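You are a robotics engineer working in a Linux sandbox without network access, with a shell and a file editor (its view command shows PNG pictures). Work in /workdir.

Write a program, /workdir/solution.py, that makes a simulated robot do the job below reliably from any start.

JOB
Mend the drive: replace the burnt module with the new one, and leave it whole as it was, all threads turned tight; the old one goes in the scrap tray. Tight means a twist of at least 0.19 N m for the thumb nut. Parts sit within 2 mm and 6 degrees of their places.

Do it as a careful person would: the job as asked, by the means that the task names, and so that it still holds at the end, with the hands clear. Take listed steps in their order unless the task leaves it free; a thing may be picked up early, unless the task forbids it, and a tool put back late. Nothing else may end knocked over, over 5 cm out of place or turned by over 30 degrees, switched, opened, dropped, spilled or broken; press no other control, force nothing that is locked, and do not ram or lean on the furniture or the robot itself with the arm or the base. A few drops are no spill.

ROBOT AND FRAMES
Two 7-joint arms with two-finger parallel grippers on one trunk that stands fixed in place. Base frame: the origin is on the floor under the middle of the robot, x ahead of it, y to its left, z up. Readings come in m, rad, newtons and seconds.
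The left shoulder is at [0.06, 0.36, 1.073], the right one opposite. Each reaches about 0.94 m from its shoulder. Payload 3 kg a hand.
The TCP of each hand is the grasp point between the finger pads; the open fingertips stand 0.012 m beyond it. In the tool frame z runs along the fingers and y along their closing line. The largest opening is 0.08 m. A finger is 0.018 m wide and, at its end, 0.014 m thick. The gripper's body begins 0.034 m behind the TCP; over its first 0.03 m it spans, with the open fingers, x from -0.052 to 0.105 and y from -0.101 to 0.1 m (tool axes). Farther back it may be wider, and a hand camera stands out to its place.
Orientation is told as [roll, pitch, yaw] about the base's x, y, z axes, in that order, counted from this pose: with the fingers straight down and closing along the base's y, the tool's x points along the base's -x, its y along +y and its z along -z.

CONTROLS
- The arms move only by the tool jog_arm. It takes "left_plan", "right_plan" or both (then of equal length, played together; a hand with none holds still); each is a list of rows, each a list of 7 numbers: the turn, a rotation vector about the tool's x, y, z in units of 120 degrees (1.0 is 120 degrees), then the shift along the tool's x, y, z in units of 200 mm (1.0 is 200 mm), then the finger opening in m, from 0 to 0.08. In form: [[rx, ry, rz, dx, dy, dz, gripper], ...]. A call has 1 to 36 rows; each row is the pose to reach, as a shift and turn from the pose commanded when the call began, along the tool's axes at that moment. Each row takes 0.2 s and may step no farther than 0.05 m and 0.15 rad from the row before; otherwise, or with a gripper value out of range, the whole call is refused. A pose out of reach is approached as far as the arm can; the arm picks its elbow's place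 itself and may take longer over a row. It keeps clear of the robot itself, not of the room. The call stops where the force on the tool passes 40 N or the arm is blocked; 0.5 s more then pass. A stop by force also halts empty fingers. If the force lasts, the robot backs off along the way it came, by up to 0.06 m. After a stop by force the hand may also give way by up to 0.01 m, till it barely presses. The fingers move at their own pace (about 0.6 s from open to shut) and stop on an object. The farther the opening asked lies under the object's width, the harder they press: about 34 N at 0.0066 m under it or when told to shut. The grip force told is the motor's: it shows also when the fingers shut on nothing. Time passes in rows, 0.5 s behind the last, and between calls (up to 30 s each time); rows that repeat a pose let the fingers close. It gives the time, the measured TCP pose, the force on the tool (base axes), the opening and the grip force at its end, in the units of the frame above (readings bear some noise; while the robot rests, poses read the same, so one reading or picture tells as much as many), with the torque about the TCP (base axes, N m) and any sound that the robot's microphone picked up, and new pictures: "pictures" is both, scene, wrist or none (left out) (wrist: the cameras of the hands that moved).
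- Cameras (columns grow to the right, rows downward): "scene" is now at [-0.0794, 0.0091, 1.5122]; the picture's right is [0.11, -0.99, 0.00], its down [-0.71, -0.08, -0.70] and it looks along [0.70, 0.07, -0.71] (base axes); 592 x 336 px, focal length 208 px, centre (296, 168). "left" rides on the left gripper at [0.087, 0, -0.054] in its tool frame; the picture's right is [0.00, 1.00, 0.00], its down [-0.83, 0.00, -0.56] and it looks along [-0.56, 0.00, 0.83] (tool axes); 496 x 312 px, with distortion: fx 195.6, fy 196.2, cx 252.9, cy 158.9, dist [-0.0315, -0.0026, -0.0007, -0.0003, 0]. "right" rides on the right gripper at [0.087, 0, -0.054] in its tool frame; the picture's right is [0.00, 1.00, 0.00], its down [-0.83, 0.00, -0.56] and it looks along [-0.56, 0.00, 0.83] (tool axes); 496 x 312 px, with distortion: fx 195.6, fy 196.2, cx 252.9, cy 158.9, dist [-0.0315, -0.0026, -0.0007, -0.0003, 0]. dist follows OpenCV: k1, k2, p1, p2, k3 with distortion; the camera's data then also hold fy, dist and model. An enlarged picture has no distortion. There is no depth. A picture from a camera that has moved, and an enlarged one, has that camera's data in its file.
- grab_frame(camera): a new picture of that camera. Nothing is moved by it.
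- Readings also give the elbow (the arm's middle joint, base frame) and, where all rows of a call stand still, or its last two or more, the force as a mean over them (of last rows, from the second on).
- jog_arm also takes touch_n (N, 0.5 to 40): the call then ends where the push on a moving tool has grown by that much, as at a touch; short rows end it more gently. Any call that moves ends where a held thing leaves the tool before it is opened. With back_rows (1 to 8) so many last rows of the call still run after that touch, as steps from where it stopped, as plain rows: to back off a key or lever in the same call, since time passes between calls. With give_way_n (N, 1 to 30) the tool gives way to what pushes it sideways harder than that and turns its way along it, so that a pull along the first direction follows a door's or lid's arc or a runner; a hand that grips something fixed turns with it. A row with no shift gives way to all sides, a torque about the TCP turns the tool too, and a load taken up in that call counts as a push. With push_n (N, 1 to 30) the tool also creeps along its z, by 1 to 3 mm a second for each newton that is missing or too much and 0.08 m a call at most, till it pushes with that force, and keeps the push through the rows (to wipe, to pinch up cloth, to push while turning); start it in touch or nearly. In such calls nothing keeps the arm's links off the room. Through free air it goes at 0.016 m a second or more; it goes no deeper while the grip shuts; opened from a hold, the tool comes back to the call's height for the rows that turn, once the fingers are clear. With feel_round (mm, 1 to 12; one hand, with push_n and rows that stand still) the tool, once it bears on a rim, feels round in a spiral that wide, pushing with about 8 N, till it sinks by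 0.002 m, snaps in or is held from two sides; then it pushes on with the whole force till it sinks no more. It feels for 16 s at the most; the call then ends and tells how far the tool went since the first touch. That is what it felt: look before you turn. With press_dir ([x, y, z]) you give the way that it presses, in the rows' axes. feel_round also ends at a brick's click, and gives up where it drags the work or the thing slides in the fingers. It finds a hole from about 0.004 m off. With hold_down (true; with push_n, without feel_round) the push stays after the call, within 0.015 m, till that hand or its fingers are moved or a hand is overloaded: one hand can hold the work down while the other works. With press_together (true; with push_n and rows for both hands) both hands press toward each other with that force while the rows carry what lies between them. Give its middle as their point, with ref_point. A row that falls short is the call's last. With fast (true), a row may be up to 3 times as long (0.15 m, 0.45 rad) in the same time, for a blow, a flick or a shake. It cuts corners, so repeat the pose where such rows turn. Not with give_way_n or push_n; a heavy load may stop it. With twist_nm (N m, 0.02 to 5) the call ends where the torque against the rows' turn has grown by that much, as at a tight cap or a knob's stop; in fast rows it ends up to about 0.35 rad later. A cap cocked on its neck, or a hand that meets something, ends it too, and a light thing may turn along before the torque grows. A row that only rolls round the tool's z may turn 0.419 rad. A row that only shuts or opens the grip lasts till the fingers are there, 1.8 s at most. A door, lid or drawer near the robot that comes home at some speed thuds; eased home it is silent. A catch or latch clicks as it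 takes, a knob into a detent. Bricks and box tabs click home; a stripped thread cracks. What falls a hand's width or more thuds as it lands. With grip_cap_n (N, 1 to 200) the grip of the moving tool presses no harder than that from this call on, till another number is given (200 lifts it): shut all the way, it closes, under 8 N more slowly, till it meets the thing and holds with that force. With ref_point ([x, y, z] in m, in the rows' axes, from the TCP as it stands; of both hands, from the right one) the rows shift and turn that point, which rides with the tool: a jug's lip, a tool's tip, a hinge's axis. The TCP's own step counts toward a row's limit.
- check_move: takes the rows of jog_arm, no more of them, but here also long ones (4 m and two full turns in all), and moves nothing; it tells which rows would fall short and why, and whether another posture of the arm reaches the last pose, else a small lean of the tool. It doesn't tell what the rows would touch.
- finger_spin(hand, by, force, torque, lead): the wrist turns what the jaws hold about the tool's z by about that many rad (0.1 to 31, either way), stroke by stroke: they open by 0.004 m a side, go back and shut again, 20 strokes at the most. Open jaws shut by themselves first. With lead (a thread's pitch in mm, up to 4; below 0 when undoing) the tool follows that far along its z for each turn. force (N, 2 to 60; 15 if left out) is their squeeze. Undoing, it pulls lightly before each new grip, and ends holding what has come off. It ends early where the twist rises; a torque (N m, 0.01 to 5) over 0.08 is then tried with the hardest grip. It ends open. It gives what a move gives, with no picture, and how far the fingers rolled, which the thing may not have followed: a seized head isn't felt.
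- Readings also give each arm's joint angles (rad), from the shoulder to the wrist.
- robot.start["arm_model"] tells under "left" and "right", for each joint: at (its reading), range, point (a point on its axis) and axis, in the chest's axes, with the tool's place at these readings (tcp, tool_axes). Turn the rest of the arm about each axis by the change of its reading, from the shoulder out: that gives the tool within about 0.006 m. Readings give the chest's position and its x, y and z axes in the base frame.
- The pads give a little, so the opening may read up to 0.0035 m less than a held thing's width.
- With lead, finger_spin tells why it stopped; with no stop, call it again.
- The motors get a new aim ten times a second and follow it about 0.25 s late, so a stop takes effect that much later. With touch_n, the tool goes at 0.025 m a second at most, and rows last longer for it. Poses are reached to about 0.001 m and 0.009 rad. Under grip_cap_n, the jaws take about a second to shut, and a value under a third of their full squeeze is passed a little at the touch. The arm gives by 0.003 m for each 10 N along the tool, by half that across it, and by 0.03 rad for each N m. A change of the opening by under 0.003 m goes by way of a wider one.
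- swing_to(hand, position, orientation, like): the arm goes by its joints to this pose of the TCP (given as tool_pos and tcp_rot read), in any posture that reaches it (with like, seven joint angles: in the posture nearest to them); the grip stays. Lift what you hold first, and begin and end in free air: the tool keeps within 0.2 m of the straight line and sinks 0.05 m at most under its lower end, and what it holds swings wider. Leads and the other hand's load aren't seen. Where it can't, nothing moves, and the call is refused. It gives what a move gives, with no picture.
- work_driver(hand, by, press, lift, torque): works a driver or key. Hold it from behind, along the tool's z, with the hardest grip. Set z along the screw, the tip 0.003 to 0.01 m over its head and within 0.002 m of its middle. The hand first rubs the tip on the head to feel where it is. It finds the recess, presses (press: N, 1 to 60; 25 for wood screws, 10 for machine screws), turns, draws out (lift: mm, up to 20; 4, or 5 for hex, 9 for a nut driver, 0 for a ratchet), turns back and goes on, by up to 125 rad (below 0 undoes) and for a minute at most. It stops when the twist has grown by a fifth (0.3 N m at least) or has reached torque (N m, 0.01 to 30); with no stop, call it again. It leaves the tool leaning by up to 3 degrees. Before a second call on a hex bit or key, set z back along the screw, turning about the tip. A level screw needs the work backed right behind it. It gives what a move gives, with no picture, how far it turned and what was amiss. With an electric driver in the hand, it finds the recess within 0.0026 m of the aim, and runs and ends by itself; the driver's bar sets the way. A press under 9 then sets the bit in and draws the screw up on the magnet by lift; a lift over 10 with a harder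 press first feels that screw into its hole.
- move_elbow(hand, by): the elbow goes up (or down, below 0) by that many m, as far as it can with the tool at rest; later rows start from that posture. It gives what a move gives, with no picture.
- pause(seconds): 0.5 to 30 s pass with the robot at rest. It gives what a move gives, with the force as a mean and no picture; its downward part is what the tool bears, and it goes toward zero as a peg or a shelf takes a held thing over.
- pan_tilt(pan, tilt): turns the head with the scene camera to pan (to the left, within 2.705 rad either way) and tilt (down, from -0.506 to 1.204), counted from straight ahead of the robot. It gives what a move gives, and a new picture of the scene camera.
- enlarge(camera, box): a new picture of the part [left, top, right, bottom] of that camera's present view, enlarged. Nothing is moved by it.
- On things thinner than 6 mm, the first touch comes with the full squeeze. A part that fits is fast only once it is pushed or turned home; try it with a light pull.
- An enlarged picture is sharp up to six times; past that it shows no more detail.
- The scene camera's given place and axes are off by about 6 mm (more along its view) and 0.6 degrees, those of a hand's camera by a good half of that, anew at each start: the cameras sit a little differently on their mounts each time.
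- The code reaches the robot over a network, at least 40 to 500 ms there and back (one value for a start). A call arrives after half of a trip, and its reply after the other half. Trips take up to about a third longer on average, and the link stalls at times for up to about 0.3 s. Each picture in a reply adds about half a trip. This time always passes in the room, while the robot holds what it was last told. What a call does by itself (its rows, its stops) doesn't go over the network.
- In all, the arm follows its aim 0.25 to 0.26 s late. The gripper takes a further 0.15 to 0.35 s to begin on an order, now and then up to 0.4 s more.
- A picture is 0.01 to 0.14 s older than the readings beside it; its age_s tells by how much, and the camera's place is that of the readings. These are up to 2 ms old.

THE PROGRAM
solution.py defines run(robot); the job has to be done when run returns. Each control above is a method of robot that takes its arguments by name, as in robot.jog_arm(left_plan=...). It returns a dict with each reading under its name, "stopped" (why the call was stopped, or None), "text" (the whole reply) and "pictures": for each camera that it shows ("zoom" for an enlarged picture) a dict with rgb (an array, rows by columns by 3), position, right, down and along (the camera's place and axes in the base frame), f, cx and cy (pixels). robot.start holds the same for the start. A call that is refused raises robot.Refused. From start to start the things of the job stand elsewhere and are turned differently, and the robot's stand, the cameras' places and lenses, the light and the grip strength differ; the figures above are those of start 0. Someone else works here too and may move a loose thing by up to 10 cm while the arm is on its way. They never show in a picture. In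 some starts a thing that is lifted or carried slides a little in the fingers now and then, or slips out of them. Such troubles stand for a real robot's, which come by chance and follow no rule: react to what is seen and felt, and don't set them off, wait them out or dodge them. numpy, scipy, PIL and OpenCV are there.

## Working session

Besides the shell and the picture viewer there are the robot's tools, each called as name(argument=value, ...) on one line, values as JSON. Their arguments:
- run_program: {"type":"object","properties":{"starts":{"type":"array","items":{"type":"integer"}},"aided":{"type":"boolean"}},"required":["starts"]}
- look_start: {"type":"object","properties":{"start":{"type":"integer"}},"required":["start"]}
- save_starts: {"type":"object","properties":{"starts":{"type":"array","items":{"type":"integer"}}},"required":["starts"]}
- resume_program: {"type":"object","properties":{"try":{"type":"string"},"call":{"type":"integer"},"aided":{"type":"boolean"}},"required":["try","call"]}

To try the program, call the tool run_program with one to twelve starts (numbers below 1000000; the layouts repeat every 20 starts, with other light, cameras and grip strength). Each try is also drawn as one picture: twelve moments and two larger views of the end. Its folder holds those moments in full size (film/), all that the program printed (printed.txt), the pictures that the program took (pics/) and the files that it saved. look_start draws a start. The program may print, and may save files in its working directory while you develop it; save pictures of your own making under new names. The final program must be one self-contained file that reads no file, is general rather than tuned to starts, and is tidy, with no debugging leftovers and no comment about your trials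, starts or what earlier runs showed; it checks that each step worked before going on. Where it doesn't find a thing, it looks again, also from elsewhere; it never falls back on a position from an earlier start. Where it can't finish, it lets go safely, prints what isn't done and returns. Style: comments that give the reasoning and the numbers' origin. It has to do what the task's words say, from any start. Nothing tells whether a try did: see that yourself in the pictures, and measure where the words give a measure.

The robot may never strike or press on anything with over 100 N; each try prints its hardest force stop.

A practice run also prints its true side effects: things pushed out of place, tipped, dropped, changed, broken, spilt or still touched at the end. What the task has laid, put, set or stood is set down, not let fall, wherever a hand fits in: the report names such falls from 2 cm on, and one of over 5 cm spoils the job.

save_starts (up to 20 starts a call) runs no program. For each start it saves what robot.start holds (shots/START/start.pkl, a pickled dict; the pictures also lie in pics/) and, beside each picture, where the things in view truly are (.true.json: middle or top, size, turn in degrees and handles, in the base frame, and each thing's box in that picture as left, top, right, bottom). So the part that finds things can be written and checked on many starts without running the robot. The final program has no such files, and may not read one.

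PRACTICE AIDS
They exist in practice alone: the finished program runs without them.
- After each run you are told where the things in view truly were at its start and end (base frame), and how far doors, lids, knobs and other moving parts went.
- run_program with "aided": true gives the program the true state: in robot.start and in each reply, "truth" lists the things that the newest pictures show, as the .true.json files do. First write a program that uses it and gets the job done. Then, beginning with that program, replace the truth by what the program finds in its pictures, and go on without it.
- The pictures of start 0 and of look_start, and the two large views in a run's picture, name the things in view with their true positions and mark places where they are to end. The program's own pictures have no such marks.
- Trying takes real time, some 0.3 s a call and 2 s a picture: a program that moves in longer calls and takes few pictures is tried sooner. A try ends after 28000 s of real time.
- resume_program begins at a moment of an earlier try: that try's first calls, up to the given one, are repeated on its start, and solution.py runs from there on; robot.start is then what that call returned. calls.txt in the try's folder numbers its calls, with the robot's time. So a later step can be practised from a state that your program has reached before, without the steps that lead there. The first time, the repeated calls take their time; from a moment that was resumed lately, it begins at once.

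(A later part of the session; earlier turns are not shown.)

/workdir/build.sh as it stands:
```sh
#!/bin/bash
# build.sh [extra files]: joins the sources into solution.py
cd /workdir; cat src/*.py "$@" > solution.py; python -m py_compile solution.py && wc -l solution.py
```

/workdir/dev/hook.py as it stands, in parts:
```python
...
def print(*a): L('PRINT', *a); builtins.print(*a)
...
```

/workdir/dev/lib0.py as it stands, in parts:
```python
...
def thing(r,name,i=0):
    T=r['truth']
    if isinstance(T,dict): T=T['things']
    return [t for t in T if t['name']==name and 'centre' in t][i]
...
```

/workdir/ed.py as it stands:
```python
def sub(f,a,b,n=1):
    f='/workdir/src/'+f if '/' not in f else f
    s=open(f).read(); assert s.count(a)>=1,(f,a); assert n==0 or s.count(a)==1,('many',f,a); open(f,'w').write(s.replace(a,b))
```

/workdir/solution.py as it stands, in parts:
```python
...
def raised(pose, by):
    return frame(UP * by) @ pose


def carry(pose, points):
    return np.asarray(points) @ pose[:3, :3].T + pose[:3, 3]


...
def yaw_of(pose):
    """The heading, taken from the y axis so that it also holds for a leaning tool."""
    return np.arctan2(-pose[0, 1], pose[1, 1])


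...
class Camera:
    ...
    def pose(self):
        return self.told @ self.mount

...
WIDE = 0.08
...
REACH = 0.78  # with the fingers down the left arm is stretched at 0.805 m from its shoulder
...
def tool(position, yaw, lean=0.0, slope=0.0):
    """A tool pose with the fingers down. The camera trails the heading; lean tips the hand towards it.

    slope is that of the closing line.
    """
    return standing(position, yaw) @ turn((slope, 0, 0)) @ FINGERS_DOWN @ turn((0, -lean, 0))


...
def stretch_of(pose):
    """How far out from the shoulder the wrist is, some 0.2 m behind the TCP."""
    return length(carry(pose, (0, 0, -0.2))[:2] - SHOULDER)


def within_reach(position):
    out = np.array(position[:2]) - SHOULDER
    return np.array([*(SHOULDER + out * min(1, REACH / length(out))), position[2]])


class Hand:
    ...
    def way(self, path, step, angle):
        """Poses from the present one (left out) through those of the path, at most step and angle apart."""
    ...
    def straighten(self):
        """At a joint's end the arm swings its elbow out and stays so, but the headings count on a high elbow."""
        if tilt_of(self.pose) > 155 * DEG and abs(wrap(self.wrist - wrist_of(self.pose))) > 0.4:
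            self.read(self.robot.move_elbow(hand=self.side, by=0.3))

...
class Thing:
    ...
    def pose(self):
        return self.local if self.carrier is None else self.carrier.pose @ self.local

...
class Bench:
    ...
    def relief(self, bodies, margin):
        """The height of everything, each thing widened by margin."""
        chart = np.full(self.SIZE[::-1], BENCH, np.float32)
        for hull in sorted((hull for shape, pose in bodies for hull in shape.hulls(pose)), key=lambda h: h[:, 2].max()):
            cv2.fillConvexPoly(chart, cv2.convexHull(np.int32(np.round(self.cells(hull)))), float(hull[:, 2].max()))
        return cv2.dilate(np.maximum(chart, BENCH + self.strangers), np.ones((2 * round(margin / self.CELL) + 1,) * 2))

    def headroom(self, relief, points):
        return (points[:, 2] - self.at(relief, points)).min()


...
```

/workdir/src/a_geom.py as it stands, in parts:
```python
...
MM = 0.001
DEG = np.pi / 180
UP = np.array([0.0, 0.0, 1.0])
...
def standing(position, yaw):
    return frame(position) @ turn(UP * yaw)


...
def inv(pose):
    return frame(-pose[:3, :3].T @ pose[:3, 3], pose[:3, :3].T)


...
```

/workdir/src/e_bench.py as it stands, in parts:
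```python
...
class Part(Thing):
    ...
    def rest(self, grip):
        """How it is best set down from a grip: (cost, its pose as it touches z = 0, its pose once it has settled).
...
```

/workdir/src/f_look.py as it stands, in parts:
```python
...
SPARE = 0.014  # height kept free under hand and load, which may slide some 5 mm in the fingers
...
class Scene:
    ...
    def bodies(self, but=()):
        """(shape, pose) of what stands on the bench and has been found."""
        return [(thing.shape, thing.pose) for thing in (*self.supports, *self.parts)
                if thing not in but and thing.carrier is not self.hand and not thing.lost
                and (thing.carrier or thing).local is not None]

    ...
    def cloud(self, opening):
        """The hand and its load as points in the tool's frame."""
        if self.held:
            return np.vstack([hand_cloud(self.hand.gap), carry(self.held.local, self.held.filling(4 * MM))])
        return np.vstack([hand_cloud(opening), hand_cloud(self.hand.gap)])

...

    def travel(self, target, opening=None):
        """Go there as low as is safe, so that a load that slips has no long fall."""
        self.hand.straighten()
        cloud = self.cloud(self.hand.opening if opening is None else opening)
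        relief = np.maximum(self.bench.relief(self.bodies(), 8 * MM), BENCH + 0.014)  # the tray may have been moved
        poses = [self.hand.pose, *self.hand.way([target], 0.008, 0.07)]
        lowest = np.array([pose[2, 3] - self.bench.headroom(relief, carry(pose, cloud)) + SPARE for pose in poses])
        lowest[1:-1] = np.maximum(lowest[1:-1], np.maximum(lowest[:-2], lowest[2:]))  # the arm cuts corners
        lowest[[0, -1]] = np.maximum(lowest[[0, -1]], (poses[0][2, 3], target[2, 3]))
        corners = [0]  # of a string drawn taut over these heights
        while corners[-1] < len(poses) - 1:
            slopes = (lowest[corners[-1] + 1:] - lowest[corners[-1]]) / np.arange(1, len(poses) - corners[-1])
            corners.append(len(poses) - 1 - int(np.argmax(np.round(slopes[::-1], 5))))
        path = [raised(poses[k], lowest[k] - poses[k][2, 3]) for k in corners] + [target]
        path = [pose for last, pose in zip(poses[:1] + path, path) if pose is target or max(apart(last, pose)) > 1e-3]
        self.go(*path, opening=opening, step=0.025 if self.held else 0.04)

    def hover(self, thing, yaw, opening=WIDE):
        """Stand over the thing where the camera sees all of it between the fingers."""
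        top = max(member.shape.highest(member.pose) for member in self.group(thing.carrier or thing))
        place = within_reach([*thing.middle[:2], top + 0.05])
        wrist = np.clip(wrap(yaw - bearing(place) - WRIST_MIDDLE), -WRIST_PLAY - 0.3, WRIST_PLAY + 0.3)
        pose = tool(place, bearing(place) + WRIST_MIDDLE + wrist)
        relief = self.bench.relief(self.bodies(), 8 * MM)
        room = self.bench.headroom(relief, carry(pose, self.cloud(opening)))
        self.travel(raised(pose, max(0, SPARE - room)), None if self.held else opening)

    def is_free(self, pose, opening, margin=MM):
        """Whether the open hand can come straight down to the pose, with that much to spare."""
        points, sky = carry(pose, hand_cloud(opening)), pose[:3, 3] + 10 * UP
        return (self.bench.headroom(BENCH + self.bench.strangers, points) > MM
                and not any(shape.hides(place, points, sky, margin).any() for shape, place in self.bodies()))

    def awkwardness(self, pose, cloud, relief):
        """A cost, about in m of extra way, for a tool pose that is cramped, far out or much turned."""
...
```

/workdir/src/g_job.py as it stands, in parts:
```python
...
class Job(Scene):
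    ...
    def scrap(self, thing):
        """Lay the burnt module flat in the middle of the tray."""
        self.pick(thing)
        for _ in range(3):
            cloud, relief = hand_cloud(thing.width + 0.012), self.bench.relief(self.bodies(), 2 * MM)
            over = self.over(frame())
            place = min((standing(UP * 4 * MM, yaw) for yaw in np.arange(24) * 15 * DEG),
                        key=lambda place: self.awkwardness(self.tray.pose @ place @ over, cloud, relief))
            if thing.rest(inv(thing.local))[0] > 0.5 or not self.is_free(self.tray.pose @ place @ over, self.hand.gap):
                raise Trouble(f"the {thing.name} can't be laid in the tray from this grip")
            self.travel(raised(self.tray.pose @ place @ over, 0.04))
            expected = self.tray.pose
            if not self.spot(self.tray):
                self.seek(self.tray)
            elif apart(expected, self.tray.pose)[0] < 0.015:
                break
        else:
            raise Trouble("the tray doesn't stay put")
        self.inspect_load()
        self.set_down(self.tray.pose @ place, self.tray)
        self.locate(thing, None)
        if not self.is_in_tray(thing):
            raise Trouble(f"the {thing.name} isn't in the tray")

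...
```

```bash
cd /workdir; mkdir -p old/c9 && cp src/*.py old/c9/; cat > /tmp/e.py <<'EOF'
from ed import sub
sub('g_job.py', '''            place = min((standing(UP * 4 * MM, yaw) for yaw in np.arange(24) * 15 * DEG),
                        key=lambda place: self.awkwardness(self.tray.pose @ place @ over, cloud, relief))
            if thing.rest(inv(thing.local))[0] > 0.5 or not self.is_free(self.tray.pose @ place @ over, self.hand.gap):
                raise Trouble''', '''            places = sorted((standing(UP * 4 * MM, yaw) for yaw in np.arange(24) * 15 * DEG),
                            key=lambda place: self.awkwardness(self.tray.pose @ place @ over, cloud, relief))
            place = next((place for place in places if self.is_free(self.tray.pose @ place @ over, self.hand.gap)), None)
            if place is None or thing.rest(inv(thing.local))[0] > 0.5:
                raise Trouble''')
EOF
PYTHONPATH=. python /tmp/e.py; cat src/b_shapes.py | sed -n 1,218p
```

```text
# ---------------------------------------------------------------- shapes

class Shape:
    """A rigid thing as blocks and posts, with the edges that a camera sees on it.

    It is described in mm from the middle of its foot, and kept in m.
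    """

    def __init__(self, step=1.5):
        self.step = step  # spacing of the points along an edge
        self.solids = np.zeros((0, 7))  # middle, half size, 1 for a post
        self.points = np.zeros((0, 3))
        self.tangents = np.zeros((0, 3))

    def edge(self, points, tangents):
        self.points = np.vstack([self.points, points * MM])
        self.tangents = np.vstack([self.tangents, np.broadcast_to(tangents, points.shape)])

    def line(self, start, end):
        start, run = np.array(start, float), np.subtract(end, start)
        count = int(length(run) / self.step)
        if count > 1:  # the corners are left out, as they are rounded
            self.edge(start + np.outer(np.arange(1, count) / count, run), run / length(run))

    def rect(self, x, y, z, dx, dy, corner=0.0):
        for side in (-0.5, 0.5):
            self.line((x - dx / 2 + corner, y + side * dy, z), (x + dx / 2 - corner, y + side * dy, z))
            self.line((x + side * dx, y - dy / 2 + corner, z), (x + side * dx, y + dy / 2 - corner, z))

    def ring(self, x, y, z, diameter):
        angle = np.linspace(0, 2 * np.pi, max(12, int(np.pi * diameter / self.step)), False)
        out = np.stack([np.cos(angle), np.sin(angle), 0 * angle], 1)
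        self.edge((x, y, z) + out * diameter / 2, np.cross(UP, out))

    def solid(self, x, y, low, high, dx, dy, is_post=0):
        row = np.array([x, y, (low + high) / 2, dx / 2, dy / 2, (high - low) / 2]) * MM
        self.solids = np.vstack([self.solids, [*row, is_post]])

    def block(self, x, y, low, high, dx, dy, rounding=0.0):
        self.solid(x, y, low, high, dx, dy)
        self.rect(x, y, low + rounding, dx, dy)
        self.rect(x, y, high, dx, dy)
        for cx, cy, _ in grid([x - dx / 2, x + dx / 2], [y - dy / 2, y + dy / 2], [0]):
            self.line((cx, cy, low), (cx, cy, high))

    def post(self, x, y, low, high, diameter):
        self.solid(x, y, low, high, diameter, diameter, 1)
        self.ring(x, y, low, diameter)
        self.ring(x, y, high, diameter)

    def walls(self, low, high, dx, dy, thickness):
        for side in (-0.5, 0.5):
            self.solid(side * (dx - thickness), 0, low, high, thickness, dy)
            self.solid(0, side * (dy - thickness), low, high, dx, thickness)

    def hulls(self, pose):
        """For each solid, points in the base frame that enclose it."""
        angle = np.arange(12) * np.pi / 6
        circles = np.vstack([np.stack([np.cos(angle), np.sin(angle), 0 * angle + z], 1) for z in (-1, 1)])
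        cube = grid([-1, 1], [-1, 1], [-1, 1])
        return [carry(pose, solid[:3] + solid[3:6] * (circles if solid[6] else cube)) for solid in self.solids]

    def outline(self, pose, eye):
        """Edge points and their directions in the base frame, with the posts' sides as seen from eye."""
        points, tangents = [self.points], [self.tangents]
        local_eye = carry(inv(pose), eye)
        for x, y, z, radius, _, half, _ in self.solids[self.solids[:, 6] > 0]:
            towards = local_eye[:2] - (x, y)
            aside = np.arccos(min(1.0, radius / length(towards)))
            heights = z + spread(half, self.step * MM)[1:-1]
            for angle in np.arctan2(towards[1], towards[0]) + np.array([-aside, aside]):
                points.append(grid([x + radius * np.cos(angle)], [y + radius * np.sin(angle)], heights))
                tangents.append(np.tile(UP, (len(heights), 1)))
        return carry(pose, np.vstack(points)), np.vstack(tangents) @ pose[:3, :3].T

    def lowest(self, pose):
        return min(hull[:, 2].min() for hull in self.hulls(pose))

    def highest(self, pose):
        return max(hull[:, 2].max() for hull in self.hulls(pose))

    def hides(self, pose, points, eye, margin=-0.3 * MM):
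        """Which of the points the thing hides from eye. It is taken a little smaller, lest it hide its own edges."""
        start = carry(inv(pose), points)[:, None]
        run = carry(inv(pose), eye) - start
        run = np.where(np.abs(run) < 1e-9, 1e-9, run)
        start = start - self.solids[:, :3]
        half = self.solids[:, 3:6] + margin
        first, second = (-half - start) / run, (half - start) / run
        enter, leave = np.minimum(first, second).max(-1), np.maximum(first, second).min(-1)
        square = (run[..., :2] ** 2).sum(-1)
        middle = -(start[..., :2] * run[..., :2]).sum(-1) / square
        chord = middle ** 2 - ((start[..., :2] ** 2).sum(-1) - half[:, 0] ** 2) / square
        chord = np.where(self.solids[:, 6] > 0, np.sign(chord) * np.sqrt(np.abs(chord)), np.inf)
        enter, leave = np.maximum(enter, middle - chord), np.minimum(leave, middle + chord)
        return (np.minimum(leave, 1) > np.maximum(enter, 0)).any(1)


# All sizes below were measured in close pictures of the parts, from several sides.
STUD_X = 36  # the two studs stand this far from the drive's middle
STUD_TOP = 93.5
BOARD_TOP = 20


def drive_shape():
    shape = Shape(2.5)
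    shape.block(0, 0, 0, 17.3, 150, 110)
    shape.solid(0, 0, 17, BOARD_TOP, 142, 102)
    shape.rect(0, 0, BOARD_TOP, 142, 102)
    shape.step = 1.5
    for side in (-1, 1):
        shape.post(STUD_X * side, 0, BOARD_TOP, STUD_TOP - 0.7, 6)  # the tip is chamfered
        shape.post(61, 34.2 * side, BOARD_TOP, 37.1, 13.7)  # capacitor
        shape.ring(61, 34.2 * side, 37.1, 9.9)
    shape.walls(BOARD_TOP, 23.8, 47.3, 39.3, 2)  # socket
    for z in (BOARD_TOP, 23.8):
        shape.rect(0, 0, z, 47.3, 39.3)
        shape.rect(0, 0, z, 43.3, 35.3)
    shape.block(-63.3, 24.8, BOARD_TOP, 32.2, 11.7, 40.5)  # terminal block
    for screw in (-1.5, -0.5, 0.5, 1.5):
        shape.ring(-63.3, 24.8 + screw * 10.1, 32.2, 4.6)
    return shape


def module_shape():
    shape = Shape()
    shape.block(0, 0, 0, 12.4, 39.5, 31.7, 0.3)  # 40 x 32, less its rounded edges
    shape.block(0, 0, 12.4, 14, 34, 26)
    return shape


def layer_shape(height, dx=50, dy=50):
    """A square layer of the stack with its two lugs."""
    shape = Shape()
    shape.block(0, 0, 0, height, dx, dy)
    for side in (-1, 1):
        shape.post(STUD_X * side, 0, 0, height, 16)
        shape.solid(27 * side, 0, 0, height, 8, 12)
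        for z in (0, height):
            shape.ring(STUD_X * side, 0, z, 6.7)
    return shape


def sink_shape():
    shape = layer_shape(24, dx=51)
    shape.step = 4
    for fin in range(-4, 5):
        for side in (-0.5, 0.5):
            shape.line((5 * fin + side, -25, 24), (5 * fin + side, 25, 24))
    return shape


def fan_shape():
    shape = layer_shape(15)
    for z in (0, 15):
        shape.ring(0, 0, z, 47.1)
    shape.ring(0, 0, 14.8, 19.2)
    return shape


def guard_shape():
    shape = layer_shape(10, 50.3, 50.3)
    for z in (0, 10):
        shape.rect(0, 0, z, 44, 44)
    shape.step = 4
    for bar in range(-3, 4):
        for side in (-1.05, 1.05):
            shape.line((-22, 6 * bar + side, 10), (22, 6 * bar + side, 10))
    return shape


def nut_shape():
    shape = Shape()
    shape.post(0, 0, 5.4, 15, 26)
    shape.post(0, 0, 0, 5.4, 13)
    for z in (0, 15):
        shape.ring(0, 0, z, 6.4)
    return shape


def tray_shape():
    shape = Shape(3)
    shape.solid(0, 0, 0, 4, 108, 88)
    shape.walls(2, 24.5, 110, 90, 2.4)
    for z, inset in ((1.5, 1), (24.5, 0), (24.5, 2.3), (4, 2.8)):  # rounded foot, rim, and floor
        shape.rect(0, 0, z, 110 - 2 * inset, 90 - 2 * inset, corner=7)
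    return shape


def plate_shape():
    shape = Shape(2.5)
    shape.block(0, 0, 0, 8, 69.5, 59.5, 0.5)
    return shape


def fingers_shape(gap):
    """The fingers and their links in the tool's frame, as they hide things from the camera."""
    shape = Shape()
    for side in (-1, 1):
        shape.solid(0, side * (gap / MM / 2 + 7.5), -8, 12.5, 18, 14)
        shape.solid(0, side * (gap / MM / 2 + 19), -36, -6, 22, 24)
    return shape


@lru_cache(maxsize=16)
def hand_cloud(gap):
    """Points on the underside of the whole hand, in the tool's frame."""
    inner = gap / MM / 2
    fingers = grid(spread(9, 3), inner + np.linspace(0, 14, 6), [12, 4, -4, -12])
    links = np.vstack([grid(spread(9, 3), [inner + 14 + out], [-out]) for out in range(2, 34, 3)])
    body = grid(spread(20, 4), np.arange(0, 102, 4), [-34.5])
    back_box = grid(np.arange(-52, -20, 4), np.arange(0, 17, 4), [-45])
    camera = grid(np.arange(21, 106, 4), np.arange(0, 25, 4), [-49])
    wrist = grid(spread(56, 8), np.arange(0, 57, 8), [-110, -180, -250])
    half = np.vstack([fingers, links, body, back_box, camera, wrist]) * MM
    return np.vstack([half, half * (1, -1, 1)])
```

```bash
cd /workdir; cat src/c_eye.py
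```

```text
# ---------------------------------------------------------------- pictures

MAT_RGB = np.array([115, 170, 140])  # the mat in even light; it is the white balance's reference
FAINT_EDGE = 0.03  # an edge this strong counts half; the cameras' grain stays well under it

# Hue (degrees), saturation and value ranges in a balanced picture.
COLOURS = {
    "green": ((105, 185), (0.12, 0.5), (0.2, 9)),
    "yellow": ((36, 68), (0.4, 1), (0.25, 9)),
    "blue": ((200, 255), (0.3, 1), (0.15, 9)),
    "red": ((-15, 13), (0.45, 1), (0.25, 9)),
    "copper": ((13, 36), (0.45, 1), (0.42, 9)),
    "pink": ((-40, 15), (0.08, 0.42), (0.5, 9)),
    "pale": ((0, 360), (0, 0.17), (0.3, 9)),
    "dark": ((0, 360), (0, 1), (0, 0.38)),
}


def sample(image, pixels, how=cv2.INTER_LINEAR):
    """The image's values at a table (rows x columns x 2) of pixel places; 0 outside."""
    return cv2.remap(image, np.float32(pixels), None, how)


def hull_mask(size, outlines):
    """A picture of the given (width, height) that is 1 within the hull of each set of pixels."""
    mask = np.zeros(size[::-1], np.uint8)
    for pixels in outlines:
        cv2.fillConvexPoly(mask, cv2.convexHull(np.int32(np.round(pixels))), 1)
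    return mask


class Camera:
    """A camera's geometry; mount is the true camera's pose in the told camera's frame."""

    def __init__(self, picture, mount):
        axes = np.column_stack([picture["right"], picture["down"], picture["along"]])
        self.told = frame(picture["position"], Rotation.from_matrix(axes).as_matrix())
        self.mount = mount
        self.focal = np.array([picture["f"], picture.get("fy", picture["f"])])
        self.centre = np.array([picture["cx"], picture["cy"]]) - 0.5  # told from the picture's corner
        self.dist = picture.get("dist", np.zeros(5))
        self.size = np.array(picture["rgb"].shape[1::-1])

    @property
    def pose(self):
        return self.told @ self.mount

    @property
    def eye(self):
        return self.pose[:3, 3]

    def project(self, points):
        local = carry(inv(self.pose), points)
        depth = np.maximum(local[..., 2], 0.01)
        x, y = local[..., 0] / depth, local[..., 1] / depth
        k1, k2, p1, p2, _ = self.dist
        r2 = np.minimum(x * x + y * y, 3.5)  # the lens's formula folds back beyond the picture
        radial = 1 + k1 * r2 + k2 * r2 * r2
        bent = np.stack([x * radial + 2 * p1 * x * y + p2 * (r2 + 2 * x * x),
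                         y * radial + 2 * p2 * x * y + p1 * (r2 + 2 * y * y)], -1)
        return self.centre + self.focal * bent

    def scale(self, points):
        """Pixels per m at these points."""
        return self.focal[0] / np.maximum(carry(inv(self.pose), points)[..., 2], 0.01)

    def normals(self, points, tangents):
        along = self.project(points + tangents * 1e-4) - self.project(points)
        return along[:, ::-1] * (1, -1) / (length(along)[:, None] + 1e-12)


class View(Camera):
    """A picture with its camera."""

    def __init__(self, picture, mount, balance=1.0):
        super().__init__(picture, mount)
        self.rgb = np.float32(picture["rgb"] * balance / 255)
        self.hsv = cv2.cvtColor(cv2.GaussianBlur(self.rgb, (0, 0), 0.7), cv2.COLOR_RGB2HSV)
        self.hand = []  # (shape, pose) of the fingers and of what they hold
        self.others = []  # the same for all else that may stand in the way
        # The structure tensor tells how strong an edge of any given direction is. The root
        # lifts the faint edges on the black parts.
        smooth = cv2.GaussianBlur(np.sqrt(self.rgb / self.rgb.mean() + 0.02), (0, 0), 0.7)
        gx, gy = (cv2.Scharr(smooth, cv2.CV_32F, *way) / 32 for way in ((1, 0), (0, 1)))
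        self.tensor = np.dstack([(gx * gx - gy * gy).sum(2), (2 * gx * gy).sum(2)])

    def coloured(self, *names):
        """A picture that is 1 where one of these colours is."""
        hue, saturation, value = np.moveaxis(self.hsv, 2, 0)
        found = np.zeros(hue.shape, bool)
        for (h0, h1), (s0, s1), (v0, v1) in (COLOURS[name] for name in names):
            found |= (((hue - h0) % 360 <= h1 - h0) & (s0 <= saturation) & (saturation <= s1)
                      & (v0 <= value) & (value <= v1))
        return np.float32(found)

    def unhidden(self, bodies=()):
        """A picture that is 0 where the hand or one of the bodies is, else 1."""
        outlines = [self.project(hull) for shape, pose in [*bodies, *self.hand] for hull in shape.hulls(pose)]
        return np.float32(1 - hull_mask(self.size, outlines))

    def shows(self, points, bodies=()):
        pixels = self.project(points)
        seen = ((pixels > 3) & (pixels < self.size - 4)).all(-1)
        for shape, pose in [*bodies, *self.hand, *self.others]:
            seen[seen] = ~shape.hides(pose, points[seen], self.eye)
        return seen

    def edges(self, bodies):
        """The points of the bodies' edges that the picture should show, their directions and their weights.

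        Points that fall together in the picture share one weight, or a face seen edge-on would count most.
        """
        parts = [shape.outline(pose, self.eye) for shape, pose in bodies]
        points, tangents = (np.vstack(part) for part in zip(*parts))
        seen = self.shows(points, bodies)
        cells = self.project(points[seen]) // max(1.5, 1.5 * MM * self.scale(points.mean(0)))
        _, cell, crowd = np.unique(cells @ (1, 10000), return_inverse=True, return_counts=True)
        return points[seen], tangents[seen], 1 / crowd[cell]

    def nearest_edges(self, points, normals, slack):
        """For each point: pixels along its normal to the likeliest edge, and how well that fits (0 to 1)."""
        sigma = np.maximum(slack * self.scale(points), 0.7)[:, None]
        steps = spread(min(2.5 * sigma.max() + 1, 40), 0.5)
        across = sample(self.tensor, self.project(points)[:, None] + steps[:, None] * normals[:, None])
        nx, ny = normals.T[..., None]
        energy = np.maximum(across[..., 0] * (nx * nx - ny * ny) + across[..., 1] * 2 * nx * ny, 0)
        before, here, after = energy[:, :-4], energy[:, 2:-2], energy[:, 4:]
        peak = (here > energy[:, 1:-3]) & (here >= energy[:, 3:-1])
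        between = (after - before) / (2 * (2 * here - before - after) + 1e-12)
        offset = steps[2:-2] + np.clip(between, -0.5, 0.5)
        fit = peak * here / (here + FAINT_EDGE ** 2) * np.exp(-0.5 * (offset / sigma) ** 2)
        best = np.arange(len(points)), fit.argmax(1)
        return offset[best], fit[best]

    def edge_maps(self, blur):
        """For eight directions of the normal: how near each pixel is to such an edge."""
        maps = []
        for angle in np.arange(8) * np.pi / 4:
            energy = np.maximum(self.tensor @ np.float32([np.cos(angle), np.sin(angle)]) - 0.5 * length(self.tensor), 0)
            near = cv2.dilate(energy / (energy + FAINT_EDGE ** 2), np.ones((2 * int(blur / 2) + 1,) * 2))
            near = cv2.GaussianBlur(near, (0, 0), blur / 2)
            maps.append(near - 0.5 * cv2.blur(near, (int(8 * blur) + 3,) * 2))  # clutter counts less
        return np.pad(maps, ((0, 0), (1, 1), (1, 1)))


# ---------------------------------------------------------------- fitting shapes to pictures

Fit = namedtuple("Fit", "share count pose")  # the share of so many edge points that the pictures bear out
NO_FIT = Fit(0.0, 1e9, np.eye(4))


def evidence(fit):
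    """How far a fit stands out from chance, which bears out a fifth of any edges."""
    return (fit.share - 0.2) * np.sqrt(fit.count)


def placed(parts, pose):
    return [(shape, pose @ where) for shape, where in parts]


def scan(views, parts, poses, shifts, step, keep):
    """Try each pose at each shift, step apart. Returns the best few poses that differ from each other."""
    charts = [view.edge_maps(max(1.0, 0.6 * step * view.scale(poses[0][:3, 3]))) for view in views]
    tries = []
    for pose in poses:
        scores, count = np.zeros(len(shifts)), 0.0
        for view, maps in zip(views, charts):
            points, tangents, weights = view.edges(placed(parts, pose))
            if len(points) >= 20:
                some = np.linspace(0, len(points) - 1, min(len(points), 60 + 100 // len(views))).astype(int)
                nx, ny = view.normals(points[some], tangents[some]).T
                way = np.round(np.arctan2(ny, nx) * 8 / np.pi).astype(int) % 8
                pixels = np.clip(view.project(points[some] + shifts[:, None]) + 1.5, 0, view.size + 1).astype(int)
                scores += np.average(maps[way, pixels[..., 1], pixels[..., 0]], 1, weights[some]) * weights.sum()
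                count += weights.sum()
        if count:
            tries += [((scores[k] - 0.1 * count) / np.sqrt(count), pose, shifts[k]) for k in np.argsort(-scores)[:8]]
    best = []
    for _, pose, shift in sorted(tries, key=lambda entry: -entry[0]):
        if all(np.any(np.array(apart(frame(shift) @ pose, other)) > (1.5 * step, 12 * DEG)) for other in best):
            best.append(frame(shift) @ pose)
            if len(best) == keep:
                break
    return best


def twist_rows(points, pulls, about):
    """How far small turns and shifts of the frame about move the points along the pulls."""
    return np.hstack([np.cross(points - about[:3, 3], pulls) @ about[:3, :3], pulls @ about[:3, :3]])


def nudged(pose, twist):
    return pose @ frame(twist[3:]) @ turn(twist[:3])


def refine(views, parts, pose, freedom, axes=None, slack=1.5 * MM, mount_freedom=np.zeros(6)):
    """Slide the parts, (shape, place in pose) each, onto the pictures' edges by Gauss-Newton steps.

    freedom is the expected error of pose: three turns and three shifts, in the given axes or else the
    base's. With mount_freedom the camera's mount is fitted too. Edges are first sought within slack, in
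    the end within 0.3 mm.
    """
    about = frame(pose[:3, 3], None if axes is None else axes[:3, :3])
    place = inv(about) @ pose
    prior = np.concatenate([freedom, mount_freedom])
    total = np.zeros(12)
    for slack in np.geomspace(slack, 0.3 * MM, 2 + int(2 * np.log(slack / (0.3 * MM)))):
        edges = [(view, *view.edges(placed(parts, about @ place))) for view in views]
        edges = [(view, carry(inv(about), points), tangents @ about[:3, :3], weights)
                 for view, points, tangents, weights in edges if len(points) >= 20]
        if not edges:
            return NO_FIT
        for _ in range(3):
            rows, offsets, fits = [], [], []
            for view, points, tangents, weights in edges:
                points = carry(about, points)
                pixels, scale = view.project(points), view.scale(points)
                normals = view.normals(points, tangents @ about[:3, :3].T)
                offset, fit = view.nearest_edges(points, normals, slack)
                pulls = np.stack([((view.project(points + 1e-5 * axis) - pixels) * normals).sum(1)
                                  for axis in np.eye(3)], 1) / (1e-5 * scale[:, None])
                rows.append(np.hstack([twist_rows(points, pulls, about), -twist_rows(points, pulls, view.pose)]))
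                offsets.append(offset / scale)
                fits.append(fit * weights)
            rows, offsets, fits = np.vstack(rows) * prior, np.concatenate(offsets), np.concatenate(fits)
            weighted = rows.T * fits / (1.5 * slack) ** 2
            step = np.linalg.solve(weighted @ rows + np.eye(12), weighted @ offsets - total)
            total += step
            about = nudged(about, (step * prior)[:6])
            for view in views:
                view.mount = nudged(view.mount, (step * prior)[6:])
    count = sum(weights.sum() for *_, weights in edges)
    return Fit(fits.sum() / (count + 10), count, about @ place)
```

```bash
cd /workdir; cat > /tmp/e.py <<'EOF'
from ed import sub
sub('f_look.py', '''    def travel(self, target, opening=None):
        """Go there as low as is safe, so that a load that slips has no long fall."""
        self.hand.straighten()
        cloud''', '''    def travel(self, target, opening=None):
        """Go to a pose across the bench. Far out, a hand that leans can't swing round; it does so upright."""
        self.hand.straighten()
        ends = self.hand.pose, target
        if max(map(stretch_of, self.hand.way([target], 0.008, 0.07))) > max(REACH, *map(stretch_of, ends)) + 0.01:
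            for end in ends:
                self.skim(self.cleared(tool(within_reach(end[:3, 3]), yaw_of(end)), self.hand.opening), None)
        self.skim(target, opening)

    def cleared(self, pose, opening):
        """The tool pose, raised as far as hand and load need."""
        room = self.bench.headroom(self.bench.relief(self.bodies(), 8 * MM), carry(pose, self.cloud(opening)))
        return raised(pose, max(0, SPARE - room))

    def skim(self, target, opening):
        """Go there as low as is safe, so that a load that slips has no long fall."""
        cloud''')
sub('f_look.py', '''        relief = self.bench.relief(self.bodies(), 8 * MM)
        room = self.bench.headroom(relief, carry(pose, self.cloud(opening)))
        self.travel(raised(pose, max(0, SPARE - room)), None if self.held else opening)
''', '''        self.travel(self.cleared(pose, WIDE), None if self.held else WIDE)
''')
sub('f_look.py', 'def hover(self, thing, yaw, opening=WIDE):', 'def hover(self, thing, yaw):')
EOF
PYTHONPATH=. python /tmp/e.py; grep -n "hover(" src/*.py | cut -c1-150; ./build.sh dev/hook.py; cat > /tmp/t.py <<'EOF'
import sys; sys.path.insert(0,'/workdir')
import os; os.chdir('/tmp')
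from solution import *
class H(Hand):
    def __init__(s): pass
h=H(); h.pose=tool((0.5758,-0.1903,0.792),51.7*DEG,-51*DEG); h.wrist=1.16
t=tool((0.5608,-0.21,0.814),-38.3*DEG)
print(np.round([stretch_of(p) for p in h.way([t],0.008,0.07)],3))
u=tool(h.pose[:3,3],yaw_of(h.pose))
print(np.round([stretch_of(p) for p in h.way([u,t],0.008,0.07)],3))
EOF
python /tmp/t.py
```

```text
src/f_look.py:238:            self.hover(thing, yaw_of(self.hand.pose))
src/f_look.py:245:            self.hover(thing, bearing(thing.middle) + WRIST_MIDDLE + wrist)
src/f_look.py:325:    def hover(self, thing, yaw):
src/g_job.py:118:            self.hover(thing, yaw_of(thing.pose @ self.best_grip(thing, goal)))
src/g_job.py:367:            self.hover(thing, yaw_of(self.hand.pose) + swing)
src/g_job.py:386:        self.hover(self.drive, yaw_of(fan.pose @ grip))
src/g_job.py:403:        self.hover(self.drive, yaw_of(self.hand.pose))
src/g_job.py:609:            self.hover(self.drive, bearing(self.drive.middle) + WRIST_MIDDLE + wrist)
1946 solution.py
[0.756 0.764 0.772 0.779 0.785 0.791 0.796 0.8   0.803 0.806 0.808 0.809
 0.809 0.809 0.808 0.806 0.804 0.801 0.797 0.793 0.788 0.783 0.777 0.771
 0.765 0.759]
[0.747 0.746 0.746 0.746 0.746 0.746 0.747 0.747 0.748 0.749 0.751 0.752
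 0.754 0.754 0.755 0.755 0.755 0.755 0.755 0.756 0.756 0.756 0.756 0.756
 0.756 0.757 0.757 0.757 0.757 0.757 0.758 0.758 0.758 0.758 0.759 0.759]
```

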